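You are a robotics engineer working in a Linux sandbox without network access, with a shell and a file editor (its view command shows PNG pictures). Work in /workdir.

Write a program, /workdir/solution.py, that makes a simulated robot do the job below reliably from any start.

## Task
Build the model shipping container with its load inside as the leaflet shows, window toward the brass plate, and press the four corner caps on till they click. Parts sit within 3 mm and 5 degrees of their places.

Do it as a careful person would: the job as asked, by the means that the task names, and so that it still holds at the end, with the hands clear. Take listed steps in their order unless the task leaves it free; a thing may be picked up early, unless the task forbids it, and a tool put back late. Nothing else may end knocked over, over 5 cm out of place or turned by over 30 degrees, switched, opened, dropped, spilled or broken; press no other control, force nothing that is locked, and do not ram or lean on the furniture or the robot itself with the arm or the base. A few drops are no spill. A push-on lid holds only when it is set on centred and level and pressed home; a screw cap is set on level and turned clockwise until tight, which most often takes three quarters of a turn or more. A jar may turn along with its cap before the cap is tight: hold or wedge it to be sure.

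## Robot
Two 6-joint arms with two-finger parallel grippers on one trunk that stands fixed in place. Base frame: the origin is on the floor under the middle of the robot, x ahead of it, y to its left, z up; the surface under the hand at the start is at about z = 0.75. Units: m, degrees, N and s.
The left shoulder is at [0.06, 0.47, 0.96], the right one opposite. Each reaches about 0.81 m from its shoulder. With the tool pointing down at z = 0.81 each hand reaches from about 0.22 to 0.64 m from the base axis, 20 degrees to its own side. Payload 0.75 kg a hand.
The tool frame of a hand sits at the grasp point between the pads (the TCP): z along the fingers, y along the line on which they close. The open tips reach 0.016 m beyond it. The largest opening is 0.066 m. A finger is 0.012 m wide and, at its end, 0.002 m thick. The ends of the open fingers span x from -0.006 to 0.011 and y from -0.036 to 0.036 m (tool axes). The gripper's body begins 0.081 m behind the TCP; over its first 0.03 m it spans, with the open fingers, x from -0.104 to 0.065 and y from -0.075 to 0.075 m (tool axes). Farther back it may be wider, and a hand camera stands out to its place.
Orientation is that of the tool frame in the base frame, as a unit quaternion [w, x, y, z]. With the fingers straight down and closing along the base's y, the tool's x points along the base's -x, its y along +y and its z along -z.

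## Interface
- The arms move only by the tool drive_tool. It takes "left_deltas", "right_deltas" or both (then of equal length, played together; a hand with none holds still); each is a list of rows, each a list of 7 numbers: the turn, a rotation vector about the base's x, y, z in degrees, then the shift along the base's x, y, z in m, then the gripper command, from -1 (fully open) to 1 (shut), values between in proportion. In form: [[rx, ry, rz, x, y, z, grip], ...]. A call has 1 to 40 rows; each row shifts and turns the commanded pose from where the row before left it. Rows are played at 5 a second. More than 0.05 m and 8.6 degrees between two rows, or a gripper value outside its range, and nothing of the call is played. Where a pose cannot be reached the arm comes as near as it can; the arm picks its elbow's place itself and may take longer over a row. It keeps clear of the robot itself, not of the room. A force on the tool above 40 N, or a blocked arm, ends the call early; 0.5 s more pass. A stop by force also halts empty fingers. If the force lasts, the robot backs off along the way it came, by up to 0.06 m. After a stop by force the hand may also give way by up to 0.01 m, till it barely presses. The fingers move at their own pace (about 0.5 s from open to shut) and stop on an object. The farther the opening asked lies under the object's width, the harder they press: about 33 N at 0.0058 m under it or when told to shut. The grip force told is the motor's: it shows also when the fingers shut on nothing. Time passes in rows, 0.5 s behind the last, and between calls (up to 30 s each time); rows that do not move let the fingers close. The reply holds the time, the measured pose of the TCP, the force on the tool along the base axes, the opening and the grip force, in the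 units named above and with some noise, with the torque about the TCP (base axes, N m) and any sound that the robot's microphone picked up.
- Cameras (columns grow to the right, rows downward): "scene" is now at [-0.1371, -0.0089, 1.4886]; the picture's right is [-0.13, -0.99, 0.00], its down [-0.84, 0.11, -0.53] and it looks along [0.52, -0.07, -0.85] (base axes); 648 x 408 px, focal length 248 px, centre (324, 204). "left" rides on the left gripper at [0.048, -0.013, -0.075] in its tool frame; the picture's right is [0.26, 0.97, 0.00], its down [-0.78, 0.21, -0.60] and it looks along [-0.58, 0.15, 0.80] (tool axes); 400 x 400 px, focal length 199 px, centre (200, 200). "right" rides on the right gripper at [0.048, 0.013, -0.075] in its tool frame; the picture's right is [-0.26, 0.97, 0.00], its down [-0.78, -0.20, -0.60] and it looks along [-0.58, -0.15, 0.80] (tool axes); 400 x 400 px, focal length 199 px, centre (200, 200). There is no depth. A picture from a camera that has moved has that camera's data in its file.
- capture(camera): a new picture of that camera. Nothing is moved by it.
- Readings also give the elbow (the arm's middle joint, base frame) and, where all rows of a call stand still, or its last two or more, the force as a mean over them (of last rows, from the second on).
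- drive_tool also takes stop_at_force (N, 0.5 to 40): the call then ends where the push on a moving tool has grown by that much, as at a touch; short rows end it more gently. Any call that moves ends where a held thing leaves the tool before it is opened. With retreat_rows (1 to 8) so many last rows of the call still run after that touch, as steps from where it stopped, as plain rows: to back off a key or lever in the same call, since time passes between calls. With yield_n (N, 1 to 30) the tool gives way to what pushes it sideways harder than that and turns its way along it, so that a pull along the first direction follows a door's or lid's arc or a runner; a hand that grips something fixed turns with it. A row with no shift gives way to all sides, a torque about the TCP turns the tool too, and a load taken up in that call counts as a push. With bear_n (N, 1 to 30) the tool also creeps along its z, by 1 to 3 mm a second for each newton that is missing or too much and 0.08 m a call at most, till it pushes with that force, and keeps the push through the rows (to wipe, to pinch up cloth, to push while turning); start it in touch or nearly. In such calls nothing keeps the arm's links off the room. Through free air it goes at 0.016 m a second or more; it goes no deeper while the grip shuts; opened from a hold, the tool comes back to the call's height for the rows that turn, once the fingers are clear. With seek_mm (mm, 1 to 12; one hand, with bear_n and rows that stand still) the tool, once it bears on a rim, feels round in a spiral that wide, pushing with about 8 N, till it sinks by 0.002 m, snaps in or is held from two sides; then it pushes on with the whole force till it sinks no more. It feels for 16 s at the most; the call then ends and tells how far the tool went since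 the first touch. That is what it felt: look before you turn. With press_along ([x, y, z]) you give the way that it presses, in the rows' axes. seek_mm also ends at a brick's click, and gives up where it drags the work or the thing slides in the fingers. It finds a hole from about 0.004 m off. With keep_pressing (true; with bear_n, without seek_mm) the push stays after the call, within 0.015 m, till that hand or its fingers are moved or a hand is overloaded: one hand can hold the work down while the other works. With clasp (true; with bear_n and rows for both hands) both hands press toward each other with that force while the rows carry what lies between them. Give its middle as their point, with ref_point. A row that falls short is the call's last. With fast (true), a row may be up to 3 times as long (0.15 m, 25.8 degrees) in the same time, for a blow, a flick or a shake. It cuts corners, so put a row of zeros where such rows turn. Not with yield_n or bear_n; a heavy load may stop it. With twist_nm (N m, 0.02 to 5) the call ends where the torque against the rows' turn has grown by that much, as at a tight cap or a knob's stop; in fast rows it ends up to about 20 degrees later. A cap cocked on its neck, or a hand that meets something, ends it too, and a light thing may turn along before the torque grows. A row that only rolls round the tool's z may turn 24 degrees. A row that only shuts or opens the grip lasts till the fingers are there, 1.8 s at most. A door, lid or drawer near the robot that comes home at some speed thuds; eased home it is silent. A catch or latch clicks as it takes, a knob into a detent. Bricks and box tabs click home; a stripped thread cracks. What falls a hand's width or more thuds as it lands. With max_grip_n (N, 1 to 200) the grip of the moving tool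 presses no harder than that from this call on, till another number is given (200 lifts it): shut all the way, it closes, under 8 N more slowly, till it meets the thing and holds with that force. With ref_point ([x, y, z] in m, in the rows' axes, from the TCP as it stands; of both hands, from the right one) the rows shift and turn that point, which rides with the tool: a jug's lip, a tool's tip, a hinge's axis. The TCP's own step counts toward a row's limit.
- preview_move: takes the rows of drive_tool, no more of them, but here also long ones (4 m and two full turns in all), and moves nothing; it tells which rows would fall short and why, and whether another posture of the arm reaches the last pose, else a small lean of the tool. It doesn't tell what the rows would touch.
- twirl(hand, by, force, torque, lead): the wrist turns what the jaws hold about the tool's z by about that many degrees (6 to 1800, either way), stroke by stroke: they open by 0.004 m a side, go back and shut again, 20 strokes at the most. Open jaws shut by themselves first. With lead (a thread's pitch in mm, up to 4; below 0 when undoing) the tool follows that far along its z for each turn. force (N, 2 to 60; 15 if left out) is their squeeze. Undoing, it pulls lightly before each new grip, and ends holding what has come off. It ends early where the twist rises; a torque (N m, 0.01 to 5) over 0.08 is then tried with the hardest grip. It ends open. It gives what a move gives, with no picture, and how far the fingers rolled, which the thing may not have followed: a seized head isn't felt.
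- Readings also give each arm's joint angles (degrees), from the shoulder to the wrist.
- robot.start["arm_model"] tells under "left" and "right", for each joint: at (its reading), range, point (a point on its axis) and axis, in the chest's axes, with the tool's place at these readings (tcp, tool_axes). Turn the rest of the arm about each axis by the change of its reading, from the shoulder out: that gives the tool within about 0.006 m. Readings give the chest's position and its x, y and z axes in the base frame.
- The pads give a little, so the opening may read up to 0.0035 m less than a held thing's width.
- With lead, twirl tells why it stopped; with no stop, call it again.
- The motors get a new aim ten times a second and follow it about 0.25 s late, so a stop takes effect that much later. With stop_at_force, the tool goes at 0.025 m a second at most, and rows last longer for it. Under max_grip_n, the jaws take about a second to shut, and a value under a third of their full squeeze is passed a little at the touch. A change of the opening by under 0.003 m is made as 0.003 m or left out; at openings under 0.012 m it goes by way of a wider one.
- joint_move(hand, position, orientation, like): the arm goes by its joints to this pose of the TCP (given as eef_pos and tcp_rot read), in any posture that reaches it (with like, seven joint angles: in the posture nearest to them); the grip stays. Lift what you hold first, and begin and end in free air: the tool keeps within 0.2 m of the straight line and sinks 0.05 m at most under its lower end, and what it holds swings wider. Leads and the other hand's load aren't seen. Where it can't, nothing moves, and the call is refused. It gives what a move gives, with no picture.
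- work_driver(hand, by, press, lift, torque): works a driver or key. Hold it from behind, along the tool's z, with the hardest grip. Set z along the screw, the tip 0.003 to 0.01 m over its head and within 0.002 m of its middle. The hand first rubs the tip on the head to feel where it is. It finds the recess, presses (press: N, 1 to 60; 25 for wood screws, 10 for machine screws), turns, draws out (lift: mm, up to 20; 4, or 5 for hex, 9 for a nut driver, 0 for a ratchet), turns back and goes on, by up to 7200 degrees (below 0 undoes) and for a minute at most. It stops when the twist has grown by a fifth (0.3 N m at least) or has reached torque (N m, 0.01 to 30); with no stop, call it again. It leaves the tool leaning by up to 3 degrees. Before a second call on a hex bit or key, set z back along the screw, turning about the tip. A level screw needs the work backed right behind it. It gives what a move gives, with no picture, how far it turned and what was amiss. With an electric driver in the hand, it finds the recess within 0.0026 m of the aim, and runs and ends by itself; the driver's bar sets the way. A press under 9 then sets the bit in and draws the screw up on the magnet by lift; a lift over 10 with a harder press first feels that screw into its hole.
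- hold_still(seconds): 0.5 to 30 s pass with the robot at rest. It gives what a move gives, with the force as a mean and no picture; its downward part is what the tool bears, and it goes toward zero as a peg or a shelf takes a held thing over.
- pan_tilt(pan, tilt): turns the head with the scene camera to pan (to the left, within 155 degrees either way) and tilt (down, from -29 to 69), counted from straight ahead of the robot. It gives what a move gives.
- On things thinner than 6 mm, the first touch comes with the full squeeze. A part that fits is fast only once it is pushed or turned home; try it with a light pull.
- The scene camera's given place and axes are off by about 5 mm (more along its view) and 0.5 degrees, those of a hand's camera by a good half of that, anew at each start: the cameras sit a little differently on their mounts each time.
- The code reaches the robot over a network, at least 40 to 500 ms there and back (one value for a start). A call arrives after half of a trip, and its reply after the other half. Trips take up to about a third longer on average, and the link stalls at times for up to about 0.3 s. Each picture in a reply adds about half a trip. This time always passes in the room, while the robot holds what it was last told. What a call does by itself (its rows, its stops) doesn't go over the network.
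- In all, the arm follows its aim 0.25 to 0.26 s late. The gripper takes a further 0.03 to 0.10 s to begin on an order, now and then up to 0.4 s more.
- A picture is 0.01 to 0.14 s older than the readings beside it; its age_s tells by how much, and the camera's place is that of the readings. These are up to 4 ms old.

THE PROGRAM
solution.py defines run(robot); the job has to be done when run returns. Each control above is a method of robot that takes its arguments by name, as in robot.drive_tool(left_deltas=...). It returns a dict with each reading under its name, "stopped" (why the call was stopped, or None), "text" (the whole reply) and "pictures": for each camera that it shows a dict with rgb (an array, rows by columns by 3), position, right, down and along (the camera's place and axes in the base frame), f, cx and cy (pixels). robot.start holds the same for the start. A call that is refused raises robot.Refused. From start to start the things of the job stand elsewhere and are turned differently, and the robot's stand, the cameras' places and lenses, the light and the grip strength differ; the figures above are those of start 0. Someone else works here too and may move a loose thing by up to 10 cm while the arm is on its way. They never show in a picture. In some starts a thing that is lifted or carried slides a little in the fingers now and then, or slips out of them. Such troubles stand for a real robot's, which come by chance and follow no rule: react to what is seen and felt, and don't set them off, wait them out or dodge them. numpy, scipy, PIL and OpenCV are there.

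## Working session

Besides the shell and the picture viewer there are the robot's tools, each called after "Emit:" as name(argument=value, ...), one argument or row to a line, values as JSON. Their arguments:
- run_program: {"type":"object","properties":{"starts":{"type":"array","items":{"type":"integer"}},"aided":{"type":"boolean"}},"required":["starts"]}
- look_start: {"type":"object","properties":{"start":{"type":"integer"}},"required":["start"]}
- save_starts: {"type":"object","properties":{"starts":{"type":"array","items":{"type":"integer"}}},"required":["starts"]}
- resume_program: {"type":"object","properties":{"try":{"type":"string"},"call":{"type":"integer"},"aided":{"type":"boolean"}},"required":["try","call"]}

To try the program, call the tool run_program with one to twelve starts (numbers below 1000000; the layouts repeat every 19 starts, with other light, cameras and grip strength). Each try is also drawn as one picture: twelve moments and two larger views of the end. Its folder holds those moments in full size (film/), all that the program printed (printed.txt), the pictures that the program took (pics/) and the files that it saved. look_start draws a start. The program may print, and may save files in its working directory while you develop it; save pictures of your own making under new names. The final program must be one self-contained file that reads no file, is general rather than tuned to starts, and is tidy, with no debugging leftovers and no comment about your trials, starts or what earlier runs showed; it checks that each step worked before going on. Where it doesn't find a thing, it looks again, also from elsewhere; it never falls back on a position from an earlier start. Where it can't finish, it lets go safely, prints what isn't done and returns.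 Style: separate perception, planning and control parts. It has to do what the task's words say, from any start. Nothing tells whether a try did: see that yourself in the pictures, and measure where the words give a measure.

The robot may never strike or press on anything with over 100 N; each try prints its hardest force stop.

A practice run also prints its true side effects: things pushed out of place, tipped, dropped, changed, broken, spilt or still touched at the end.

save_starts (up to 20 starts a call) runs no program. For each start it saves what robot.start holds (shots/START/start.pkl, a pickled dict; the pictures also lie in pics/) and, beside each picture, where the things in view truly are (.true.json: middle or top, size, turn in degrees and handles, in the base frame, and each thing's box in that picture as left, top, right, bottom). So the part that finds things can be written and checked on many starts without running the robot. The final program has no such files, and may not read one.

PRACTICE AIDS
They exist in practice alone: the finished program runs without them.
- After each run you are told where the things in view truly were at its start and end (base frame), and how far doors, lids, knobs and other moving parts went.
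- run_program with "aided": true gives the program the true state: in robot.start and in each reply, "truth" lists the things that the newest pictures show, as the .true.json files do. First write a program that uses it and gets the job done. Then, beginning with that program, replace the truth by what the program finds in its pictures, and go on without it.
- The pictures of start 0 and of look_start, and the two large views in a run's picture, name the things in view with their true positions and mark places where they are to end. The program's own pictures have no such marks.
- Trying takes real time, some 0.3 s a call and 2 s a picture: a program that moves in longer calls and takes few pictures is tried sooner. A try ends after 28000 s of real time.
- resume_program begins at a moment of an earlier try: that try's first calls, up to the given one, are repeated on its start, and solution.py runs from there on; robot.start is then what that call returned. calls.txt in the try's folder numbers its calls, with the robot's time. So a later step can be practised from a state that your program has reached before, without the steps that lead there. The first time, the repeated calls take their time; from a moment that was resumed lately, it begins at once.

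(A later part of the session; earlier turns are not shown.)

```bash
cd /workdir && cat src/70_space.py src/75_grasp.py
```

```text
# ======================================================================================
# Planning: free space and paths
# ======================================================================================

DOWN = np.diag([-1.0, 1.0, -1.0])
STAND = Fixture(Shape([block(250, 700, 830, 925, -70, 0)]), np.eye(4))
LEAFLET = Shape([block(60, 220, 0, 250, 280, 0)])


def hand_balls(hand, opening):
    """Balls (middle and radius) that fill the fingers and, with some room to spare, the gripper."""
    side, balls = hand.parent.chain.side, []
    for z in (15, 11, 6, 0, -7, -15, -25, -36, -48, -62):
        low, high, thickness = (np.interp(-z, -FINGER[:, 0], FINGER[:, column]) for column in (1, 2, 3))
        radius = thickness / 2
        balls += [(x, sign * (opening / 2 / MM + radius), z, radius)
                  for x in np.linspace(low + 0.8 * radius, high - 0.8 * radius, 3) for sign in (-1, 1)]
    balls += [(2, y, -97, 25) for y in np.linspace(-58, 58, 7)]
    balls += [(0, 0, z, 45) for z in (-135, -175, -215)]
    balls += [(55, -15 * side, -84, 19), (45, 0, -105, 24), (-45, 0, -115, 24)]
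    balls += [ball for sign in (-1, 1) for ball in ((-80, 8 * sign, -108, 27), (-96, 15 * sign, -93, 13))]
    return np.array(balls) * MM


def load_balls(thing):
    """Balls that fill a held thing's box, in the tool's frame."""
    low, high = thing.shape.low, thing.shape.high
    radius = np.clip((high - low).min() / 2, 6 * MM, 10 * MM)
    axes = [np.linspace(a + min(radius, (b - a) / 2) * 0.7, b - min(radius, (b - a) / 2) * 0.7,
                        int((b - a) / (1.8 * radius)) + 2) for a, b in zip(low, high)]
    points = apply(thing.local, np.array(list(itertools.product(*axes))))
    return np.c_[points, np.full(len(points), radius)]


def lowest_points(tools, balls):
    return (tools[:, 2, :3] @ balls[:, :3].T + tools[:, 2, 3:] - balls[:, 3]).min(1)


def strain(joints, slack=0):
    """A cost that grows as joints near their limits or the arm is stretched; infinite beyond the slack."""
    room = (np.minimum(joints - JOINT_RANGE[0], JOINT_RANGE[1] - joints) + slack) / DEG
    cost = (np.maximum(1 - room / 14, 0) ** 2).sum(-1) + 1.5 * np.maximum(1 - room[..., 2] / 26, 0) ** 2
    return np.where((room > 0).all(-1), cost, np.inf)


class Space:
    """Where a hand can go. A load is carried low; an empty hand keeps above any thing that may have been moved."""

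    FAR = 30 * MM
    TALLEST = 135 * MM

    def __init__(self, belief):
        self.belief, self.zones = belief, [STAND]

    def gaps(self, tools, balls, skip=(), hand=None):
        """For each tool pose, how near the balls come to anything, up to FAR; given a hand, to the other arm too."""
        if len(tools) > 600:
            return np.concatenate([self.gaps(some, balls, skip, hand) for some in np.array_split(tools, 2)])
        points = np.einsum("nij,bj->nbi", tools[:, :3, :3], balls[:, :3]) + tools[:, None, :3, 3]
        gaps = np.minimum(points[..., 2] - balls[:, 3] - TABLE, self.FAR)
        extent = (norm(balls[:, :3], 1) + balls[:, 3]).max() + self.FAR
        for body in self.belief.bodies(hand) + self.zones:
            if body in skip or (hand and body is self.belief.held(hand)):
                continue
            back, solid = inverse(body.pose), body.solid
            near = np.flatnonzero(norm(apply(back, tools[:, :3, 3]) - solid.middle, 1) < solid.radius + extent)
            local = apply(back, points[near])
            outside = np.maximum(solid.low - local, local - solid.high).max(2)
            rows, columns = np.nonzero(outside - balls[:, 3] < gaps[near])
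            gaps[near[rows], columns] = np.minimum(gaps[near[rows], columns],
                                                   solid.distance(local[rows, columns]) - balls[columns, 3])
        return gaps.min(1)

    def balls(self, hand):
        loads = [load_balls(thing) for thing in self.belief.things if thing.parent is hand]
        return np.vstack([hand_balls(hand, hand.opening)] + loads)

    @staticmethod
    def raised(hand, joints, rise):
        """The joints with the tool so much higher, drawn in toward the shoulder as far as that needs."""
        tool = shifted(hand.pose_at(joints), Z * rise)
        inward = unit((hand.parent.chain.shoulder - tool[:3, 3]) * (1, 1, 0))
        options = hand.joints_for(np.array([shifted(tool, inward * step) for step in np.arange(0, 0.15, 0.005)]))
        return options[np.argmax(options[:, 2] >= min(joints[2], 36 * DEG))]

    def ways(self, hand, goal):
        """Lists of joint angles that lead to the goal: first the lowest and plainest, then some that back off."""
        start, balls = hand.parent.joints, self.balls(hand)
        ends = np.array([hand.pose_at(joints) for joints in (start, goal)])
        safe = TABLE + self.TALLEST + (ends[:, 2, 3] - lowest_points(ends, balls)).max()
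        far = norm((ends[1] - ends[0])[:2, 3]) > 40 * MM and not self.belief.held(hand)
        lowest = max(ends[:, 2, 3].min(), safe * far)
        levels = np.unique([lowest, *(max(lowest, ends[:, 2, 3].max()) + np.array([0, 25, 50, 80, 120, 160]) * MM)])
        aside = Y * hand.parent.chain.side * 70 * MM
        backs = [[joints] + [hand.joints_for(shifted(end, step)) for step in (-60 * MM * end[:3, 2], aside)]
                 for joints, end in zip((start, goal), ends)]
        for last, first in itertools.product(backs[1], backs[0]):
            for level in levels:
                rises = [(joints, level - hand.pose_at(joints)[2, 3]) for joints in (first, last)]
                lifts = [self.raised(hand, joints, rise) if rise > 5 * MM else joints for joints, rise in rises]
                yield np.array([start, first, *lifts, last, goal])

    def route(self, hand, goal):
        """Joint angles between which the arm can go straight from where it is to the goal."""
        balls, best = self.balls(hand), (-np.inf, None)
        for stops in self.ways(hand, goal):
            if np.isfinite(strain(stops[norm(stops - stops[0], 1) > 0], 4 * DEG)).all():
                path = np.vstack([np.linspace(a, b, int(np.abs(b - a) @ (50, 50, 40, 20, 20, 10)) + 2)
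                                  for a, b in zip(stops, stops[1:])])
                tools = np.array([hand.pose_at(joints) for joints in path])
                gaps = self.gaps(tools, balls, hand=hand)
                gone = np.r_[0, np.cumsum(norm(np.diff(tools[:, :3, 3], axis=0), 1))]
                needed = np.minimum(gaps[0] + 0.15 * gone, gaps[-1] + 0.15 * (gone[-1] - gone)).clip(max=20 * MM)
                if gaps.min() > min(gaps[0], gaps[-1], 4 * MM) - 2 * MM:
                    best = max(best, ((gaps - needed).min(), stops[1:]), key=lambda item: item[0])
            if best[0] > -2 * MM:
                break
        if best[1] is None:
            raise Trouble("the way is not free")
        return best[1]


class Viewer:
    """Chooses where to hold a hand's camera."""

    def __init__(self, space):
        self.space, self.belief = space, space.belief
        tilts = [np.eye(3)] + [rot(rot(Z * angle)[:, 0] * tilt * DEG)
                               for tilt in (20, 38, 55) for angle in np.arange(8) * np.pi / 4]
        self.turns = np.array([pose(matrix=tilt @ rot(Z * angle) @ DOWN)
                               for tilt in tilts for angle in np.arange(12) * np.pi / 6])

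    def choose(self, sample, target, points, distances, earlier=(), facing=None, near=None, high=False):
        """The joints that best show the points, with the target at one of the distances ahead of the fingers.

        The sample is a picture of the hand's camera. A view is worth less the more it is like an earlier
        picture, the less it looks along the directions given as facing, and the farther the joints are from
        those given as near, or else from where they are. If high, the hand keeps above parts that are not known.
        """
        hand, balls = sample.hand, self.space.balls(sample.hand)
        tools = np.vstack([pose(target) @ self.turns @ pose((0.29 * distance - 26 * MM, 0, -distance))
                           for distance in distances])
        joints = hand.joints_for(tools)
        near, weights = (hand.parent.joints, (1, 1, 1, 0.7, 0.7, 0.5)) if near is None else (near, (0, 0, 0, 2, 0, 3))
        costs = 0.15 * strain(joints) + 0.1 * np.abs(joints - near) @ weights
        apart = (tools - self.belief.other(hand).pose)[:, 1] @ (0, 0, -WRIST_TO_TOOL, 1) * hand.parent.chain.side
        fit = np.isfinite(costs) & (apart > 0.12) & (lowest_points(tools, balls) > TABLE + high * 155 * MM)
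        tools, joints, costs = tools[fit], joints[fit], costs[fit]
        cameras = tools @ hand.camera.local
        rays = points - cameras[:, None, :3, 3]
        pixels = np.int32(sample.pixels(np.einsum("nji,npj->npi", cameras[:, :3, :3], rays))).clip(0, sample.size - 1)
        lengths = norm(rays, 2)
        worth = shrunk(sample.free, 15)[pixels[..., 1], pixels[..., 0]] * ((0.1 + min(distances)) / lengths).clip(max=1)
        if facing is not None:
            worth = worth * (0.25 + norm(rays @ np.transpose(facing), 2) / lengths)
        for picture in earlier:
            before = points - picture.pose[:3, 3]
            alike = np.exp(((rays * before).sum(2) / lengths / norm(before, 1) - 1) / 0.12)
            worth = worth * (1 - picture.shows(points) * (0.35 + 0.5 * alike))
        order = np.argsort(costs - worth.mean(1) / worth.mean(1).max(initial=1e-6))[:600]
        order = order[self.space.gaps(tools[order], balls, hand=hand) > 28 * MM][:40]
        if not len(order):
            raise Trouble("there is no place to look from")
        for body in self.belief.bodies(hand):
            back = inverse(body.pose)
            if norm(apply(back, target) - body.shape.middle) < 0.2 + body.shape.radius:
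                for index, eye in zip(order, apply(back, cameras[order, :3, 3])):
                    worth[index] *= ~body.solid.hides(eye, apply(back, points), -1.5 * MM)
        worth = worth[order].mean(1)
        return joints[order[np.argmin(costs[order] - worth / max(worth.max(), 1e-6))]]


# ======================================================================================
# Planning: grips, and how a part gets to its place
# ======================================================================================

class Grip:
    """A way to hold a part: closing along the y of a frame on it, leaning about that axis, more or less deep."""

    def __init__(self, frame, width, lean, shallow):
        matrix = rot(Y * lean) @ DOWN
        self.frame, self.width, self.tool = frame, width, frame @ pose(-matrix @ (PADS + Z * shallow), matrix)
        self.cost = 0.5 * (min(abs(lean), 50 * DEG) / (25 * DEG)) ** 2 + shallow / (4 * MM)


def grips_for(kind, upward=1.0):
    """The grips worth trying on a part whose axis points so much upward: across it, and if it lies, also endwise."""
    heights, leans = [kind.grip_height], np.arange(-42, 43, 7) if upward > 0.7 else np.arange(-174, 181, 6)
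    if upward < -0.7:
        heights = [kind.height - kind.grip_height]
    if upward <= 0.7 and abs(heights[0] - kind.height / 2) > 4 * MM:
        heights.append(kind.height / 2)
    frames = [(pose(Z * height), kind.width) for height in heights]
    if abs(upward) <= 0.7 and kind.height < 52 * MM:
        frames += [(pose(kind.shape.middle, rot(X * sign * np.pi / 2)), kind.height) for sign in (-1, 1)]
    return [Grip(frame, width, lean * DEG, shallow * MM)
            for frame, width in frames for lean in leans for shallow in (0, 2.5)]


class Prod(Grip):
    """A way to hold the end of one finger squarely before the +y face of a post, the tool tipped away from it."""

    GAP, OPENING = 4 * MM, 14 * MM

    def __init__(self, lean, side):
        super().__init__(pose((0, POST.width / 2 + self.GAP, POST.grip_height)), 0, lean, 0)
        self.end = pose((3 * MM, -side * (self.OPENING / 2 + 2.5 * MM), 16 * MM))
        matrix = rot(Y * lean) @ rot(X * -22 * DEG) @ DOWN * (side, side, 1)
        self.tool = self.frame @ pose(matrix=matrix) @ inverse(self.end)


class Station:
    """A pose where a part is taken up or put down, and the turns of the part that are all the same there.

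    depth: how far the part slides in. play: how far it may be off, along its x and y, and still go in.
    guides: the seats whose parts make the recess or the slots for it.
    """

    def __init__(self, local, turns, depth=0.0, play=(2 * MM, 0.7 * MM), guides=()):
        self.local, self.turns, self.depth, self.play, self.guides = local, turns, depth, np.array(play), guides
        self.lift = max(depth, 8 * MM) + 16 * MM

    @property
    def place(self):
        return self.local

    @property
    def home(self):
        return self.local

    @property
    def mouth(self):
        return shifted(self.place, Z * self.depth)


class Touch:
    """How a hand meets a part at a station: by which grip, with the part turned how, opened how wide."""

    def __init__(self, hand, grip, turn_about, opening, station):
        self.hand, self.grip, self.turn, self.opening, self.station = hand, grip, turn_about, opening, station

    def tool(self, place):
        return place @ self.turn @ self.grip.tool


def way_up(tools):
    """The direction nearest to straight up in which open fingers pass along a part."""
    up = Z - tools[..., :3, 1] * tools[..., 2:3, 1]
    return up / norm(up, -1)[..., None].clip(1e-6)


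class Planner:
    """Finds grips that suit both ends of a move, by way of free spots if there is none."""

    CLEAR = 40 * MM
    RELAY = 4.0

    def __init__(self, space):
        self.space, self.belief, self.least_gap = space, space.belief, 1 * MM

    def rate(self, hand, grips, station, skip, roughly=False):
        """The cost of each of these equally wide grips at the station, with the best turn and opening for it."""
        tools = station.place @ station.turns[:, None] @ np.array([grip.tool for grip in grips])
        costs = np.where((tools[..., 2, 2] < -0.55) & (np.abs(tools[..., 2, 1]) < 0.6), 0.0, np.inf)
        open_ = np.isfinite(costs)
        tools, lifted = tools[open_], tools[open_]
        lifted[:, 2, 3] += station.lift
        joints = hand.joints_for(tools)
        cost = strain(joints) + strain(hand.joints_for(lifted)) + 0.1 * joints[:, 5] ** 2
        cost += 0.3 * (1 + tools[:, 2, 2]) + 3 * tools[:, 2, 1] ** 2
        cost += 4 * np.maximum(tools[:, 1, 2] * hand.parent.chain.side, 0) ** 2 * isinstance(station, Seat)
        openings = np.minimum(np.maximum(grips[0].width + np.array([14, 6]) * MM, (22 * MM, 14 * MM)), WIDEST)
        wide, left = np.zeros(len(tools), int), np.flatnonzero(np.isfinite(cost))
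        steps = np.array([0] if roughly else [0, 0.2, 0.5, 1]) * max(station.lift, self.CLEAR)
        passing = np.repeat(tools[left, None], len(steps), 1)
        passing[..., :3, 3] += way_up(tools[left])[:, None] * steps[:, None]
        extras = []
        for opening in openings[int(roughly or isinstance(station, Seat)):]:
            gaps = self.space.gaps(passing.reshape(-1, 4, 4), hand_balls(hand, opening), skip)
            gaps = gaps.reshape(-1, len(steps)).min(1)
            extras.append(np.where(gaps > self.least_gap, np.maximum(1 - gaps / (5 * MM), 0) * 1.5, np.inf))
        extras = np.array(extras) + np.array([0, 0.7])[:len(extras), None]
        cost[left] += extras.min(0)
        wide[left] = extras.argmin(0) + 2 - len(extras)
        costs[open_], widths = cost, np.zeros(costs.shape)
        widths[open_] = openings[wide]
        return costs.min(0), [Touch(hand, grips[index], station.turns[best], widths[best, index], station)
                              for index, best in enumerate(costs.argmin(0))]

    def table(self, thing, grips, station, roughly=False):
        """The costs and touches of all grips of both hands at a station."""
        rated = [self.rate(hand, list(alike), station, [thing], roughly) for hand in self.belief.hands.values()
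                 for _, alike in itertools.groupby(grips, lambda grip: grip.width)]
        return np.concatenate([costs for costs, _ in rated]), [touch for _, touches in rated for touch in touches]

    def spots(self, thing, handy):
        """Free level spots to put a part down, well apart from each other; if handy, a few near its own arm."""
        area = Finder.AREA[::7].copy()
        area[:, 2] = ground(self.belief, area, thing)
        reach = min(thing.shape.radius, 45 * MM) + 14 * MM
        ring = np.array([rot(Z * angle)[:, 0] * reach for angle in np.arange(8) * np.pi / 4])
        level = np.all([ground(self.belief, area + step, thing) == area[:, 2] for step in ring], 0)
        area = area[level & (self.belief.table_room(area) > reach + 25 * MM) & (area[:, 0] < 0.58)]
        room = np.full(len(area), 0.1)
        for body in self.belief.things + self.belief.fixtures:
            if body is not thing and getattr(body, "kind", None) is not BOARD:
                room = np.minimum(room, body.solid.distance(apply(inverse(body.pose), area + Z * 8 * MM)))
        chosen, far = [], np.abs(norm((area - Chain(side_of(thing)).shoulder)[:, :2], 1) - 0.38)
        for index in np.argsort(handy * 0.4 * far - room):
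            if room[index] > reach and all(norm(area[index] - other) > 0.06 for other in chosen):
                chosen.append(area[index])
        return chosen[:4 if handy else 24]

    def stopovers(self, thing, upward=1.0):
        """Stations on free spots, each with an extra cost. A part that is let go askew rights itself."""
        kind, tipping = thing.kind, np.arctan2(thing.kind.width, thing.kind.height)
        stances, turns, yaws = [(0, 3 * (kind in WALLS))], kind.turns, np.arange(0, 360 / (kind.folds or 360), 22.5)
        if upward <= 0.7:
            shares = np.array([-0.5, -0.25, 0, 0.25, 0.5])
            stances = [(share * tipping, abs(share)) for share in shares] + [(np.pi, 0)] * int(upward < -0.7)
            stances += [(sign * np.pi / 2 + share * (np.pi / 2 - tipping), abs(share))
                        for sign in (-1, 1) for share in (shares if upward < -0.7 else [0])]
            turns, yaws = kind.turns[np.abs(kind.turns[:, 1, 1]) > 0.999], np.arange(0, 180, 30)
        return [(Station(flat_pose(*spot, yaw * DEG) @ kind.resting(rot(Y * angle)), turns), 3 * extra)
                for spot in self.spots(thing, upward <= 0.7) for yaw in yaws for angle, extra in stances]

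    def plan(self, thing, start, goal, variety):
        """The touches at both ends of the next move of a part toward the goal; tighter ones if need be.

        The variety is how much chance adds to the costs, so that a move that failed is not merely repeated.
        """
        try:
            for self.least_gap in 1 * MM, -1 * MM:
                touches = self.next_move(thing, start, goal, variety)
                if touches:
                    return touches
        finally:
            self.least_gap = 1 * MM
        raise Trouble(f"no grip brings the {thing.kind.name} to its place")

    def next_move(self, thing, start, goal, variety):
        """The cheapest way, direct or by up to three stopovers. From upright, a part always gets to its place."""
        grips = grips_for(thing.kind, start.place[2, 2])
        own = np.tile([grip.cost for grip in grips], 2) + RANDOM.uniform(0, variety, 2 * len(grips))
        (first, takes), (last, leaves) = self.table(thing, grips, start), self.table(thing, grips, goal)
        best = np.argmin(first + own + last)
        direct = (first + own + last)[best]
        worth_a_detour = direct > 1.5 * self.RELAY + variety and np.isfinite(first).any()
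        stations, checked = self.stopovers(thing, start.place[2, 2]) if worth_a_detour else [], {}
        costs = np.array([self.table(thing, grips, station, True)[0] + extra for station, extra in stations])
        righted = [start.place[2, 2] <= 0.7 < station.place[2, 2] for station, _ in stations]
        while stations:
            onward = np.minimum((costs + own + last).min(1), np.where(righted, self.RELAY, np.inf)) + self.RELAY
            for _ in range(2):
                onward = np.minimum(onward, (costs + own + (costs + onward[:, None]).min(0)).min(1) + self.RELAY)
            totals = first + own + costs + onward[:, None]
            index, choice = np.unravel_index(totals.argmin(), totals.shape)
            if totals.min() >= direct:
                break
            if index in checked:
                note("plan by a stopover", totals.min(), direct, checked[index][choice].station.place[:3, 2:].T)
                return takes[choice], checked[index][choice]
            exact, checked[index] = self.table(thing, grips, stations[index][0])
            costs[index] = exact + stations[index][1]
        note("plan direct", direct)
        return (takes[best], leaves[best]) if np.isfinite(direct) else None

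    def best_turn(self, thing, station):
        """The turn in which the hand that holds a part best brings it to the station, or None if it cannot."""
        hand = thing.parent
        places = np.array([shifted(station.place, Z * station.lift * share) for share in (0, 0.5, 1)])
        tools = places @ station.turns[:, None] @ inverse(thing.local)
        gaps = self.space.gaps(tools.reshape(-1, 4, 4), hand_balls(hand, hand.opening + 4 * MM), [thing])
        gaps = gaps.reshape(-1, 3).min(1)
        costs = strain(hand.joints_for(tools), 4 * DEG).max(1) + np.maximum(1 - gaps / (2 * MM), 0)
        costs += np.where(gaps > -2 * MM, 2.0 * (np.arange(len(gaps)) > 0), np.inf)
        return station.turns[costs.argmin()] if np.isfinite(costs.min()) else None

    def prod(self, seat):
        """The best touch for pushing on one of the outer faces of the post in a seat."""
        grips = [Prod(lean * DEG, side) for lean in range(-42, 43, 7) for side in (-1, 1)]
        outward = np.array([step for step in POST.turns if step[2, 2] > 0 and step[:3, 1] @ seat.local[:3, 3] > 0])
        costs, touches = self.table(seat.part, grips, Station(seat.home, outward))
        if np.isinf(costs).all():
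            raise Trouble("no hand gets at the post")
        return touches[np.argmin(costs + [touch.grip.cost for touch in touches])]

    def anywhere(self, thing):
        """Stations to get rid of a held part: upright if that can be, and else the way it hangs in the fingers."""
        yield from [] if thing.kind in WALLS else [station for station, _ in self.stopovers(thing)]
        hanging = thing.kind.resting(DOWN @ thing.local[:3, :3])
        for spot, yaw in itertools.product(self.spots(thing, True), (0, 45, -45)):
            yield Station(flat_pose(*spot, yaw * DEG) @ hanging, thing.kind.turns[:1])
```

```bash
cd /workdir && cat src/80_move.py; cat src/95_job.py
```

```text
# ======================================================================================
# Control: the link to the robot, and moving one arm
# ======================================================================================

class Link:
    """Calls the robot and hands its readings on to the belief."""

    def __init__(self, robot, belief):
        self.robot, self.belief, self.clicked = robot, belief, False
        self.lenses, self.offsets = dict(robot.start["pictures"]), {name: [] for name in SIDES}
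        self.read(robot.start)

    def call(self, control, **arguments):
        try:
            reply = getattr(self.robot, control)(**arguments)
        except self.robot.Refused as refusal:
            raise Trouble(f"{control} was refused ({refusal})") from None
        self.clicked |= any(sound in reply["text"] for sound in ("click", "snap"))
        if "left_eef_pos" in reply:
            self.read(reply)
        return reply

    def read(self, reply):
        for name, hand in self.belief.hands.items():
            matrix = Rotation.from_quat(np.roll(reply[f"{name}_tcp_rot"], -1)).as_matrix()
            joints = np.delete(reply[f"{name}_joint angles"], 2) * DEG
            joints = hand.parent.chain.fit(joints, pose(reply[f"{name}_eef_pos"], matrix))
            self.belief.read(hand, joints, reply[f"{name}_gripper_width"])

    def capture(self, name):
        """A picture. A hand camera's place tells whether the arm has crept since its last reading."""
        data = self.lenses[name] = self.call("capture", camera=name)["pictures"][name]
        if name in SIDES:
            hand, tool = self.belief.hands[name], camera_pose(data) @ inverse(CAMERA_MOUNT[name])
            read = hand.parent.chain.tool(hand.parent.joints)
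            self.offsets[name].append(np.r_[twist_between(tool, read)[:3], (read - tool)[:3, 3]])
            offset = np.median(self.offsets[name], 0)
            tool = shifted(tool @ turn(offset[:3]), offset[3:])
            self.belief.read(hand, hand.parent.chain.solve(tool), hand.opening)
        return data


def eased(rows):
    """Shares of a way that takes so many rows at full speed, with a gentle start and end."""
    count = np.arange(int(np.ceil(rows)) + 2) + 0.5
    speeds = np.minimum(np.minimum(count, count[::-1]) / 2, 1)
    return np.cumsum(speeds) / speeds.sum()


class Arm:
    """Moves one arm. A joint stays off its command by a lag that depends on which way it turns.

    LAGS holds these for both ways, and SAGS what gravity adds to them for each metre of lever.
    """

    LAGS = np.array([[-0.15, -0.27, 0.03, -0.14, -0.13, -0.18], [0.12, 0, 0.73, 0.2, 0.3, 0.13]]) * DEG
    SAGS = np.array([[0, 1.36, 0, 2.9, 1.3, 0], [0, 4.1, 0, 2.9, 1.3, 0]]) * DEG
    SCATTER = np.array([0.08, 0.14, 0.17, 0.11, 0.15, 0.13]) * DEG
    STIFFNESS = np.array([58, 260, 240, 80, 90, 9])
    CHOICES = np.array(list(itertools.product((0, 1), repeat=6))[1:])

    def __init__(self, link, space, hand):
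        self.link, self.space, self.hand, self.chain = link, space, hand, hand.parent.chain
        self.learnt, self.aim, self.sent, self.grip = np.zeros((2, 6)), None, None, -1.0
        self.home = self.chain.solve(pose((0.36, 0.5 * self.chain.side, 1.05), DOWN))

    @property
    def joints(self):
        return self.hand.parent.joints

    def band(self, joints):
        """The command under which the joints rest at these angles, and by how much it can vary."""
        tool, points, axes = self.chain.forward(joints)
        levers = np.cross(np.repeat([points[3], tool[:3, 3]], 3, 0) - points, axes)[:, 2]
        forward, backward = self.LAGS + self.SAGS * levers + self.learnt
        return joints - (backward + forward) / 2, (backward - forward) / 2

    def jump(self, joints):
        """Goes by the robot's own joint move, after which the command is known exactly."""
        self.aim = self.band(joints)[0]
        self.sent = self.chain.tool(self.aim)
        self.link.call("joint_move", hand=self.hand.name, position=self.sent[:3, 3].tolist(),
                       orientation=np.roll(Rotation.from_matrix(self.sent[:3, :3]).as_quat(), 1).tolist(),
                       like=np.insert(self.aim / DEG, 2, 0).tolist())

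    def rows_to(self, start, end):
        """Rows are taken in rounded numbers, so each makes up for what the last one left."""
        tool = self.chain.tool(end)
        turned, shift = (rot_vector(tool @ inverse(self.sent)) / DEG).round(2), (tool - self.sent)[:3, 3].round(4)
        if norm(turned) < 8.4 and norm(shift) < 0.049:
            self.sent = pose(self.sent[:3, 3] + shift, rot(turned * DEG) @ self.sent[:3, :3])
            return [np.r_[turned, shift, self.grip].tolist()]
        return self.rows_to(start, (start + end) / 2) + self.rows_to((start + end) / 2, end)

    def command(self, aims, **options):
        """Plays commanded joint angles, one to a row."""
        rows = [row for start, end in zip([self.aim, *aims], aims) for row in self.rows_to(start, end)]
        self.aim = aims[-1]
        for first in range(0, len(rows), 40):
            options[f"{self.hand.name}_deltas"] = rows[first:first + 40]
            stop = self.link.call("drive_tool", **options)["stopped"]
            if stop:
                with contextlib.suppress(Trouble):
                    self.jump(self.joints)
                raise Trouble(f"the {self.hand.name} arm was stopped ({stop})")

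    def bend(self, force):
        """How far the commands must lead the joints for the tool to exert that force."""
        return force @ self.chain.jacobian(self.joints)[3:] / self.STIFFNESS

    def follow(self, path, force=None, relax=True):
        """Takes the joints along a path. Give a force (or zeros) wherever the tool may touch something."""
        steps = np.diff([self.joints, *path], axis=0)
        ways = np.clip(steps / (0.004 * DEG), -1, 1) * (np.abs(steps).sum(0) > 0.02 * DEG)
        rests, halves = np.swapaxes([self.band(joints) for joints in (self.joints, *path)], 0, 1)
        leads = ways * halves[1:] + (0 if force is None else self.bend(force))
        aims = rests[1:] + leads
        self.command([rests[0] + 0.7 * leads[0], *aims, aims[-1], aims[-1]] + [rests[-1]] * relax)
        if force is None:
            way = ways[-1] * (np.abs(steps[-3:].sum(0)) > 0.08 * DEG)
            error = np.clip(self.joints - path[-1], -0.4 * DEG, 0.4 * DEG)
            self.learnt = 0.97 * self.learnt + (0.12 * np.abs(way) + 0.06 * np.array([way, -way])) * error

    def relax(self):
        self.command([self.band(self.joints)[0]] * 2)

    def travel(self, goal):
        """Goes to these joint angles, around whatever is in the way, and slowly down among the things."""
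        path, balls = [self.joints], self.space.balls(self.hand)
        for stop in self.space.route(self.hand, goal):
            tools = np.array([self.chain.tool(joints) for joints in np.linspace(path[-1], stop, 5)])
            twists = np.array([twist_between(first, second) for first, second in zip(tools, tools[1:])])
            rows = 4 * max(norm(twists[:, :3], 1).max() / (7.5 * DEG), norm(twists[:, 3:], 1).max() / (40 * MM))
            first, last = lowest_points(tools[::4], balls)
            if last < TABLE + ROD_TOP:
                rows = max(rows, (first - last) / (12 * MM))
            if rows > 0.02:
                path += list(path[-1] + eased(rows)[:, None] * (stop - path[-1]))
        if len(path) > 1:
            self.follow(np.array(path[1:]))

    def park(self):
        if norm(self.joints - self.home) > 8 * DEG:
            self.travel(self.home)

    def line(self, tool, stride):
        start = self.hand.pose
        twist = twist_between(start, tool)
        shares = eased(max(norm(twist[3:]) / stride, norm(twist[:3]) / (4 * DEG)))
        path = self.hand.joints_for(np.array([nudge(start, twist * share) for share in shares]))
        if not np.isfinite(strain(path, 6 * DEG)).all():
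            raise Trouble(f"the {self.hand.name} arm does not reach")
        return path

    def straight(self, tool, stride=12 * MM, force=None):
        self.follow(self.line(tool, stride), force)

    def farthest(self, tool, shift):
        """The tool pose moved as far along the shift as the arm reaches."""
        tools = np.array([shifted(tool, shift * share) for share in np.linspace(1, 0, 9)])
        return tools[np.r_[np.isfinite(strain(self.hand.joints_for(tools[:-1]), 6 * DEG)), True].argmax()]

    def rise(self, shift):
        """Moves clear of what the tool may touch."""
        self.straight(self.farthest(self.hand.pose, shift), 8 * MM, np.zeros(3))

    def trim(self, goal, local, tolerances, force=None):
        """One small move of a frame that rides on the tool, by those joints whose scatter is worth it."""
        now = self.hand.pose @ local
        error = twist_between(now, goal) / tolerances
        rows = adjoint(inverse(shifted(now, -self.hand.pose[:3, 3]))) @ self.chain.jacobian(self.joints)
        rows = rows / tolerances[:, None] * self.CHOICES[:, None]
        across = rows.transpose(0, 2, 1)
        steps = np.linalg.solve(across @ rows + np.eye(6) / (3 * DEG) ** 2, (across @ error)[..., None])
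        costs = ((error - (rows @ steps)[..., 0]) ** 2).sum(1) + ((rows * self.SCATTER) ** 2).sum((1, 2))
        self.follow(self.joints + steps[costs.argmin()].T, force)

    def settle(self, goal, local, tolerances, tries, force=None):
        """Brings a frame that rides on the tool to the goal, unless it is blocked. Each move widens the tolerances."""
        for moves in range(tries):
            error = np.abs(twist_between(self.hand.pose @ local, goal))
            if (error < tolerances * (1 + 0.1 * moves)).all() or (moves > 2 and norm(error[3:]) > 4 * MM):
                break
            if norm(error[3:]) > 5 * MM or norm(error[:3]) > 2.5 * DEG:
                self.straight(goal @ inverse(local), 8 * MM, force)
            else:
                self.trim(goal, local, tolerances, force)
        note("settled", moves, twist_between(goal, self.hand.pose @ local) / spread(1, 1, 1, 1))

    def swung(self, joints, local, drop):
        """The joints after the shoulder alone, which adds no scatter sideways, has lowered a frame on the tool."""
        point = (self.hand.pose_at(joints) @ local)[:3, 3]
        rate = np.cross(self.chain.forward(joints)[2][1], point - self.chain.shoulder)[2]
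        return joints - np.eye(6)[1] * drop / rate

    def swing(self, local, drop, force=None):
        self.follow(np.linspace(self.joints, self.swung(self.joints, local, drop), 4)[1:], force)

    def drag(self, tools):
        """Follows the tool poses against a drag, which it learns on the way."""
        force = 6 * unit((tools[-1] - tools[0])[:3, 3])
        for part in np.array_split(self.hand.joints_for(np.array(tools[1:] + tools[-1:] * 4)), len(tools) // 4 + 1):
            self.follow(part, force, relax=False)
            rows = self.chain.jacobian(self.joints)[3:] / np.sqrt(self.STIFFNESS)
            behind = (self.chain.tool(part[-1]) - self.chain.tool(self.joints))[:3, 3]
            force = force + 0.6 * np.linalg.solve(rows @ rows.T, behind)
            note("drag", behind / MM, force)
            if norm(force) > 26:
                break
        self.relax()

    def open(self, width):
        if abs(self.hand.opening - width) > 1.5 * MM or self.grip == 1:
            self.grip = max(1 - 2 * float(width) / WIDEST, -1.0)
            self.command([self.aim] * 2)

    def shut(self, squeeze=200):
        self.grip = 1.0
        self.command([self.aim] * (3 if squeeze > 30 else 8), max_grip_n=squeeze)

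    def holds(self, width):
        return self.grip == 1 and max(width - 4.5 * MM, width / 2) < self.hand.opening < width + 2 * MM


# ======================================================================================
# The job
# ======================================================================================

class Job:
    """Works through the leaflet."""

    ROUNDS, TROUBLES, FAILURES = 16, 5, 3

    def __init__(self, robot):
        self.belief = Belief()
        self.link, space = Link(robot, self.belief), Space(self.belief)
        self.arms = {hand: Arm(self.link, space, hand) for hand in self.belief.hands.values()}
        self.scout, self.planner = Scout(self.link, space, self.arms), Planner(space)
        self.fitter, self.steps, self.stand = Fitter(self.scout, self.planner), [], np.zeros(3)

    @property
    def seats(self):
        return [seat for step in self.steps for seat in step]

    def open_seats(self, kind=None):
        return [seat for seat in self.seats if not seat.part and kind in (None, seat.kind)]

    def spare_parts(self, kind):
        return [thing for thing in self.belief.all(kind) if all(thing is not seat.part for seat in self.seats)]

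    def draw_plinth_near(self):
        """Slides the plinth to where both arms reach all of it, unless it still stands there."""
        if norm(self.scout.plinth.middle - self.stand) < 20 * MM:
            return
        for _ in range(8):
            pull = Slider(self.belief, self.scout.plinth, self.open_seats()).choose(self.planner)
            if pull is None:
                break
            try:
                self.fitter.pull(*pull)
            except Trouble as trouble:
                print(f"While sliding the plinth, {trouble}.")
            self.scout.locate_plinth(pull[0].hand)
        self.stand = self.scout.plinth.middle

    def choose_part(self, seat):
        """The part for a seat: one that lies on the plinth and is in the way, or else the handiest."""
        parts, back = self.spare_parts(seat.kind), inverse(seat.plinth.pose)
        there = [part for part in parts if (np.abs(apply(back, part.middle)) < PLINTH.shape.high)[:2].all()]
        paired = [part for part, other in pair_up(parts, self.open_seats(seat.kind)) if other is seat]
        return (there + paired + parts)[0]

    def advance(self, thing, seat, troubles):
        """Moves a part to its seat, or a stage nearer to it, unless it has fallen into one."""
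        depth = 20 * MM if thing.kind in WALLS else 0
        for near in [near for near in self.scout.finder.seats if not near.part and near.meets(thing)]:
            self.belief.reframe(thing, min(thing.kind.turns, key=lambda step: norm(thing.pose @ step - near.place)))
            seat, depth = near, max((near.mouth - thing.pose)[2, 3], 0)
            if self.link.clicked if thing.kind is CAP else near.takes(thing, 1 + 0.15 * troubles):
                self.fitter.accept(thing, near)
                return
        take, leave = self.planner.plan(thing, Station(thing.pose, thing.kind.turns, depth), seat, 0.7 * troubles)
        note("move", thing.kind.name, take.hand.name, thing.middle, tilt_of(thing.pose) / DEG, leave.station is seat)
        if self.fitter.take(thing, take, leave):
            eyes = self.fitter.deliver(thing, leave.station, leave.opening)
            if leave.station is seat and thing.kind is CAP:
                self.belief.put(thing, seat.plinth, seat.place, spread(1, 1, 0.5, 0.5))
                self.fitter.accept(thing, seat)
            elif leave.station is seat:
                self.fitter.verify(thing, seat, eyes)

    def recover(self, seat):
        """After trouble: frees the hands, measures the model anew, and looks for what was lost."""
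        lost = self.fitter.free_hands()
        with contextlib.suppress(Trouble):
            self.scout.locate_plinth(self.scout.hand_for(seat.place[:3, 3]))
        for kind, spot in lost:
            with contextlib.suppress(Trouble):
                self.scout.search(kind, spot)

    def fill(self, seat):
        """Tries to bring a part into a seat, each time a little differently."""
        troubles = 0
        for _ in range(self.ROUNDS):
            try:
                self.draw_plinth_near()
                if not self.spare_parts(seat.kind) and not self.scout.search(seat.kind):
                    print(f"A {seat.kind.name} is nowhere to be seen.")
                    return
                thing = self.choose_part(seat)
                if thing.sure:
                    self.advance(thing, seat, troubles)
                else:
                    self.scout.refind(thing)
            except Trouble as trouble:
                print(f"Trouble: {trouble}.")
                troubles += 1
                self.recover(seat)
                self.square_posts(seat.guides)
            if seat.part or troubles == self.TROUBLES:
                return

    def review(self):
        """While the model is open, looks again at its parts that the latest pictures did not bear out."""
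        for seat in self.seats if self.open_seats(ROOF) else []:
            if seat.part and seat.part.missed > 2:
                thing, seat.part = seat.part, None
                thing.sure = False
                try:
                    self.fitter.verify(thing, seat, [])
                except Trouble as trouble:
                    print(f"Trouble: {trouble}.")

    def square_posts(self, seats):
        """The walls may have twisted the posts in these seats on their rods."""
        for seat in [seat for seat in seats if seat.kind is POST]:
            for _ in range(2):
                try:
                    self.fitter.square(seat)
                    break
                except Trouble as trouble:
                    print(f"Trouble: {trouble}.")
                    self.recover(seat)

    def prepare(self):
        self.scout.survey()
        self.steps = leaflet(self.scout.plinth)

    def build(self):
        """Fills the seats in their order. One that fails is tried again after the others of its step."""
        failed = []
        for _ in range(2 * len(self.seats)):
            self.scout.finder.seats = next((step for step in self.steps if not all(seat.part for seat in step)), [])
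            seat = min((seat for seat in self.scout.finder.seats if not seat.part), key=failed.count, default=None)
            if seat is None or len(failed) == self.FAILURES:
                return
            if seat.kind is ROOF:
                self.square_posts(self.seats)
            self.fill(seat)
            failed += [] if seat.part else [seat]
            self.review()

    def finish(self):
        """Takes the hands clear and tells what is not done."""
        self.fitter.free_hands()
        for hand in self.arms:
            with contextlib.suppress(Trouble):
                self.scout.clear(hand)
        left = [seat.kind.name for seat in self.open_seats()] if self.steps else ["everything"]
        print("Not done: " + ", ".join(left) + "." if left else "The container is built.")


def run(robot):
    job = Job(robot)
    try:
        job.prepare()
        job.build()
    except Trouble as trouble:
        print(f"Giving up: {trouble}.")
    job.finish()
```

```bash
cd /workdir && cat src/85_scout.py
```

```text
# ======================================================================================
# Control: looking
# ======================================================================================

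class Scout:
    """Moves the cameras to where they tell most, and keeps track of the things.

    usual: how well the model fits the pictures of each hand when it is where it is thought to be.
    """

    PATCH = np.mgrid[-0.06:0.07:0.03, -0.06:0.07:0.03, 0:0.05:0.04].reshape(3, -1).T

    def __init__(self, link, space, arms):
        self.link, self.space, self.arms, self.belief = link, space, arms, space.belief
        self.sight = Sight(self.belief)
        self.finder, self.viewer = Finder(self.sight), Viewer(space)
        self.plinth, self.brass = self.belief.add(PLINTH, np.eye(4), np.zeros(6)), 0
        self.head_angles, self.strictness, self.usual = [(0, 55), (-12, 50), (12, 50)], 1.0, {}

    def hand_for(self, point):
        return self.belief.hands["left" if point[1] > -0.03 else "right"]

    def snap(self, hand):
        return self.sight.picture(self.link.capture(hand.name), hand)

    def go_and_look(self, hand, target, points, distances, **wishes):
        """Takes a hand to the best place to see the points from."""
        sample = Picture(self.link.lenses[hand.name], hand.camera, hand)
        self.arms[hand].travel(self.viewer.choose(sample, target, points, distances, **wishes))

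    def clear(self, hand):
        """Parks a hand, unless it holds something. The other one goes first if it hangs over it."""
        other = self.belief.other(hand)
        offset = (other.pose - hand.pose)[:3, 3]
        if not self.belief.held(hand):
            if offset[2] > 0 and norm(offset) < 0.3 and not self.belief.held(other):
                with contextlib.suppress(Trouble):
                    self.arms[other].park()
            self.arms[hand].park()

    def view(self, hand, target, points, distances, **wishes):
        """A picture from the best place to see the points from, by the other hand if that one is not free."""
        hand = self.belief.other(hand) if self.belief.held(hand) else hand
        self.clear(self.belief.other(hand))
        self.go_and_look(hand, target, points, distances, **wishes)
        return self.snap(hand)

    def overview(self):
        """A picture of the whole table, each from a slightly different angle."""
        for hand in self.arms:
            self.clear(hand)
        pan, tilt = self.head_angles.pop(0)
        self.head_angles.append((pan, tilt))
        self.link.call("pan_tilt", pan=pan, tilt=tilt)
        return self.sight.picture(self.link.capture("scene"))

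    def model(self):
        return [self.plinth] + [thing for thing in self.belief.things if thing.parent is self.plinth and thing.sure]

    def model_fit(self, traces):
        """How well the traces of a picture bear out the model, and by how many points."""
        traces, back = [traces[thing] for thing in self.model() if thing in traces], inverse(self.plinth.pose)
        if not traces:
            return 0, 0
        tangents = np.vstack([trace.tangents @ (back @ trace.thing.pose)[:3, :3].T for trace in traces])
        return balanced_mean(np.concatenate([trace.hits for trace in traces]), tangents), len(tangents)

    def view_plinth(self, hand, **wishes):
        place = self.plinth.pose
        return self.view(hand, apply(place, Z * 30 * MM), apply(place, PLINTH.sketches[60][0][:, 0]), (0.19, 0.23),
                         high=True, **wishes)

    def spot_plinth(self, picture):
        """Takes the plinth to be where a search of the whole picture finds it, turned as little as may be."""
        found = min(self.finder.plinth(picture) @ PLINTH.turns, key=lambda place: norm(place - self.plinth.pose))
        self.belief.put(self.plinth, None, found, spread(0.03, 0, 0, 0.3))

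    def measure_model(self, picture):
        """Whether a picture shows the whole model. If that is not clearly where it was, it is searched for."""
        best, state = 0.8 * self.usual[picture.hand], None
        for look, doubt in (None, 0.02), (None, 0.25), (lambda: picture, 1), (self.overview, 1):
            with self.belief.trial():
                if look:
                    self.spot_plinth(look())
                self.belief.loosen(self.plinth, doubt * spread(0, 3, 10, 0))
                with self.sight.being_strict():
                    fit, count = self.model_fit(self.sight.observe(picture, self.model()))
                if fit > best and count > 150:
                    best, state = fit, self.belief.save()
            if best > 0.9 * self.usual[picture.hand]:
                break
        if state:
            self.belief.restore(state)
        return bool(state)

    def locate_plinth(self, hand):
        """Measures the model anew."""
        for roll in 0, 60, -60, 0:
            with contextlib.suppress(Trouble):
                if self.measure_model(self.view_plinth(hand, near=np.eye(6)[5] * roll * DEG if roll else None)):
                    return
            hand = self.belief.other(hand)
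        raise Trouble("the plinth is not to be made out")

    def calibrate(self, hand):
        """Looks at the plinth with the wrist turned in several ways, which tells the errors of the arm.

        If the pictures do not all agree in the end, the plinth is searched for and it begins again.
        """
        for bar in 0.72, 0.68, 0.64, 0.6, 0.56:
            pictures, saved = [], self.belief.save()
            for forearm, roll in (0, 0), (-35, -70), (35, -30), (35, 90), (-35, 40):
                joints = np.array([0, 0, 0, forearm, 0, roll]) * DEG
                pictures.append(self.view_plinth(hand, earlier=pictures, near=joints))
                if self.sight.refine(self.plinth, pictures[-1:]) < Sight.GOOD:
                    break
            with self.belief.trial():
                fits = [self.sight.refine(self.plinth, [picture]) for picture in pictures]
            note("calibration", np.array(fits))
            if len(fits) == 5 and min(fits) > bar:
                self.usual[hand] = np.mean(fits)
                self.brass += sum(self.finder.brass_side(self.plinth, picture) for picture in pictures)
                return pictures
            self.belief.restore(saved)
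            self.glimpse_plinth()
        raise Trouble(f"the {hand.name} camera does not make out the plinth")

    def glimpse_plinth(self):
        """Finds the plinth in a picture of the whole table, and gives that."""
        picture = self.overview()
        self.spot_plinth(picture)
        self.belief.loosen(self.plinth, spread(0, 1.5, 8, 0))
        self.sight.observe(picture)
        return picture

    def sweep(self, spots, earlier=()):
        """Pictures of the table around the spots, as far as they can be had."""
        pictures = []
        for spot in spots:
            with contextlib.suppress(Trouble):
                pictures.append(self.view(self.hand_for(spot), spot, spot + self.PATCH, (0.16, 0.2), high=True,
                                          earlier=[*earlier, *pictures]))
                self.sight.observe(pictures[-1])
        return pictures

    def survey(self):
        """Finds the plinth, calibrates both arms on it, and finds the boards and the parts."""
        for arm in self.arms.values():
            arm.jump(arm.home)
        pictures = [self.glimpse_plinth()]
        centre = self.plinth.middle
        self.space.zones.append(Fixture(LEAFLET, pose((centre[0] - 0.04, centre[1], TABLE))))
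        for name, side in SIDES.items():
            pictures += self.calibrate(self.belief.hands[name])
            steps = np.array([(-7, -9), (7, -9), (7, 0), (7, 8), (-7, 8), (-7, 0)]) * (0.01, 0.01 * side)
            pictures += self.sweep(self.finder.wood_middle(pictures[0], centre, side) + np.c_[steps, [30 * MM] * 6])
        self.face_brass_plate()
        self.find_all(pictures, centre)

    def face_brass_plate(self):
        """Turns the plinth's frame so that the brass plate is on its -y side."""
        for hand, side in itertools.product(self.arms, (-1, 1)):
            if abs(self.brass) < 1.5:
                face = apply(self.plinth.pose, np.array([(x, 67 * side, 6) for x in range(-100, 101, 20)]) * MM)
                with contextlib.suppress(Trouble):
                    picture = self.view(hand, face[5], face, (0.16, 0.2, 0.24), facing=[self.plinth.pose[:3, 1]],
                                        high=True)
                    self.track_plinth(picture)
                    self.brass += self.finder.brass_side(self.plinth, picture)
        note("brass", self.brass)
        if abs(self.brass) < 1.5:
            raise Trouble("the brass plate is nowhere to be seen")
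        if self.brass > 0:
            self.belief.reframe(self.plinth, PLINTH.turns[1])

    def find_all(self, pictures, centre):
        area = Finder.AREA[::3]
        for side in SIDES.values():
            near = (np.abs(area[:, :2] - centre[:2] - (-0.04, 0.3 * side)) < (0.13, 0.14)).all(1)
            self.finder.find(pictures, BOARD, 1, area[near])
        self.finder.outline_table(pictures)
        for kind in PARTS:
            for thing in self.finder.find(pictures, kind, kind.count, self.finder.area()):
                thing.sure = self.convincing(thing) and tilt_of(thing.pose) < 8 * DEG
        for thing in [thing for thing in self.belief.things if thing.kind in PARTS and not self.convincing(thing)]:
            self.refind(thing)
        for kind in PARTS:
            while len(self.belief.all(kind)) < kind.count and self.search(kind):
                pass
        racked = [thing for thing in self.belief.things if thing.kind in WALLS + (POST,) and thing.pose[2, 2] > 0.9]
        self.belief.fixtures += [Fixture(thing.kind.rack, thing.pose) for thing in racked]

    @staticmethod
    def convincing(thing):
        return thing is not None and thing.worth > (1.25 if thing.kind in WALLS else 1.45)

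    def haunts(self, kind, near):
        """Groups of spots to look at for a thing: near the point given, where its colour shows, and everywhere."""
        if near is not None:
            yield np.r_[near[:2], TABLE + 20 * MM] + np.array([(-4, 0, 0), (3, 5, 0), (3, -5, 0)]) * 0.01
        scene = self.overview()
        self.sight.observe(scene)
        yield from self.finder.hints(scene, kind, 3)[:, None] + np.array([(-2, 0, 0), (2, 0, 0)]) * 0.01
        spots = np.mgrid[0.3:0.62:0.14, -0.56:0.6:0.14, 0:1].reshape(3, -1).T + Z * (TABLE + 20 * MM)
        spots = spots[self.belief.table_room(spots) > -30 * MM]
        rows = [spots[spots[:, 1] == y] for y in np.unique(spots[:, 1])]
        yield from sorted(rows, key=lambda row: abs(row[0, 1] - (0 if near is None else near[1])))

    def search(self, kind, near=None, doubtful=None):
        """Looks for one more thing of that kind. If none is convincing, the best of the doubtful ones is taken."""
        earlier = []
        for spots in self.haunts(kind, near):
            pictures = self.sweep(spots)
            found = self.finder.find(pictures + earlier, kind, 1, self.finder.area(spots, 0.14))
            thing, earlier = self.inspect(found[0]) if found else None, pictures
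            if self.convincing(thing):
                return thing
            if thing:
                self.belief.remove(thing)
                doubtful = max(thing, doubtful or thing, key=lambda thing: thing.worth)
        if doubtful:
            return self.inspect(self.belief.add(kind, doubtful.pose, spread(2, 2, 1.5, 1.5)))
        return None

    def inspect(self, thing):
        """Finds a loose part anew from close by. Gives None if it is not about there."""
        kind, middle, pictures = thing.kind, thing.middle, []
        points, distances = apply(thing.pose, kind.sketches[60][0][:, 0]), np.array([0.07, 0.1]) + kind.shape.radius
        for facing in [thing.pose[:3, 2]], None, [X, Y]:
            with contextlib.suppress(Trouble):
                pictures.append(self.view(self.hand_for(middle), middle, points, distances, earlier=pictures,
                                          facing=facing))
                self.sight.observe(pictures[-1], [other for other in self.belief.things if other is not thing])
        self.belief.remove(thing)
        for found in self.finder.find(pictures, kind, 1, self.finder.area(middle[None], 0.11), askew=True):
            found.sure = norm(found.middle - middle) < 50 * MM
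            return found
        return None

    def refind(self, thing):
        """Finds a loose part anew: first from close by, and if it is not there, farther and farther around."""
        found = self.inspect(thing)
        if self.convincing(found):
            return found
        if found:
            self.belief.remove(found)
        return self.search(thing.kind, thing.middle, found)

    def confirm(self, thing, hand):
        """Measures a part that is about to be taken. False if it is not about where it was.

        Less is asked of the fit each time that it has fallen short.
        """
        picture, tipped = self.snap(hand), tilt_of(thing.pose) > 4 * DEG or thing.kind in WALLS
        self.belief.loosen(thing, spread(2 * tipped, 3, 3, 1 * tipped), pose(thing.middle))
        bar = Sight.GOOD + self.strictness * (0.1 if thing.kind in WALLS else 0.28)
        thing.sure = share_fitting([self.sight.observe(picture).get(thing)])[0] > bar
        self.strictness = 1.0 if thing.sure else self.strictness / 2
        if thing.sure and thing.parent is None:
            self.finder.settle(thing, [picture])
        return thing.sure

    def track_plinth(self, picture):
        """Absorbs a picture of the model, which may have been pushed a little, or moved. Gives the traces."""
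        things = [thing for thing in self.belief.things if not isinstance(thing.parent, Hand)]
        usual, outcomes = self.usual[picture.hand], []
        for sigmas, handicap in (spread(0, 0.1, 0.25, 0), 0), (spread(0, 2, 5, 0), 0.06):
            with self.belief.trial():
                self.belief.loosen(self.plinth, sigmas)
                traces = self.sight.observe(picture, things)
                fit, count = self.model_fit(traces)
                outcomes.append((fit - handicap, count, traces, self.belief.save()))
            if (0.92 * usual - fit) * count < 12:
                break
        note("track", usual, *[np.array(outcome[:2]) for outcome in outcomes]) if len(outcomes) > 1 else 0
        fit, count, traces, state = max(outcomes, key=lambda outcome: outcome[0])
        if (0.78 * usual - fit) * count > 12:
            raise Moved("the model has been moved")
        self.belief.restore(state)
        self.usual[picture.hand] += 0.1 * (fit - usual) * (count > 150)
        for thing, trace in traces.items():
            thing.missed = 0 if trace.fit > Sight.GOOD else thing.missed + (len(trace.points) > 30)
        return traces

    def study(self, thing):
        """Measures a part of the model from two sides. Gives how well the pictures bear it out."""
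        points, pictures = apply(thing.pose, thing.kind.sketches[60][0][:, 0]), []
        for _ in range(2):
            pictures.append(self.view(self.hand_for(thing.middle), thing.middle, points, (0.09, 0.13, 0.18),
                                      earlier=pictures))
            self.track_plinth(pictures[-1])
        return self.sight.reconsider(thing, pictures, pose(thing.middle), (spread(3, 3, 2, 3), spread(1, 1, 1, 1)), 0.15)

    def twist_of(self, post):
        """Looks at a post from above. Gives how far it is twisted on its rod."""
        marks = POST.shape.marks[:, 0]
        points = apply(post.pose, marks[marks[:, 2] > POST.height - 4 * MM])
        self.track_plinth(self.view(self.hand_for(post.middle), points.mean(0), points, (0.07, 0.1, 0.13), facing=[Z]))
        note("twist", post.local[:3, 3], yaw_of(post.local) / DEG, np.sqrt(self.belief.doubt(post, post.parent)[2, 2]) / DEG)
        return abs(yaw_of(post.local))

    def watch(self, thing, eyes):
        """Measures the model and a held part by the cameras of those hands.

        The part may have slid in the fingers, and then it may hide what should be seen of the model.
        """
        pictures = [self.snap(hand) for hand in eyes]
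        refit = functools.partial(self.sight.reconsider, thing, pictures, thing.parent.pose @ pose(PADS),
                                  (SLIDE, 1.5 * CREEP), 0.2 / len(eyes))
        for picture in pictures:
            try:
                self.track_plinth(picture)
            except Moved:
                refit()
                self.track_plinth(picture)
        refit()

    def post_lookout(self, thing):
        """Puts the free hand where it sees what matters of a held part. Gives the hands that see the part."""
        holder, marks = thing.parent, thing.shape.marks[:, 0]
        points, ends = apply(thing.pose, marks), np.abs(marks[:, 0]) > thing.shape.high[0] - 15 * MM
        if thing.kind in WALLS + (ROOF,):
            points, facing = points[ends] - 12 * MM * Z, [thing.pose[:3, 1]] if thing.kind in WALLS else None
        else:
            points = points[points[:, 2] < points[:, 2].min() + 10 * MM]
            facing = [holder.pose[:3, 1], 0.8 * np.cross(holder.pose[:3, 1], Z)]
        points = points[::len(points) // 40 + 1]
        try:
            self.go_and_look(self.belief.other(holder), points.mean(0), points, (0.09, 0.13, 0.17, 0.22, 0.28, 0.35),
                             facing=facing)
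        except Trouble:
            return [holder]
        return [holder, self.belief.other(holder)]
```

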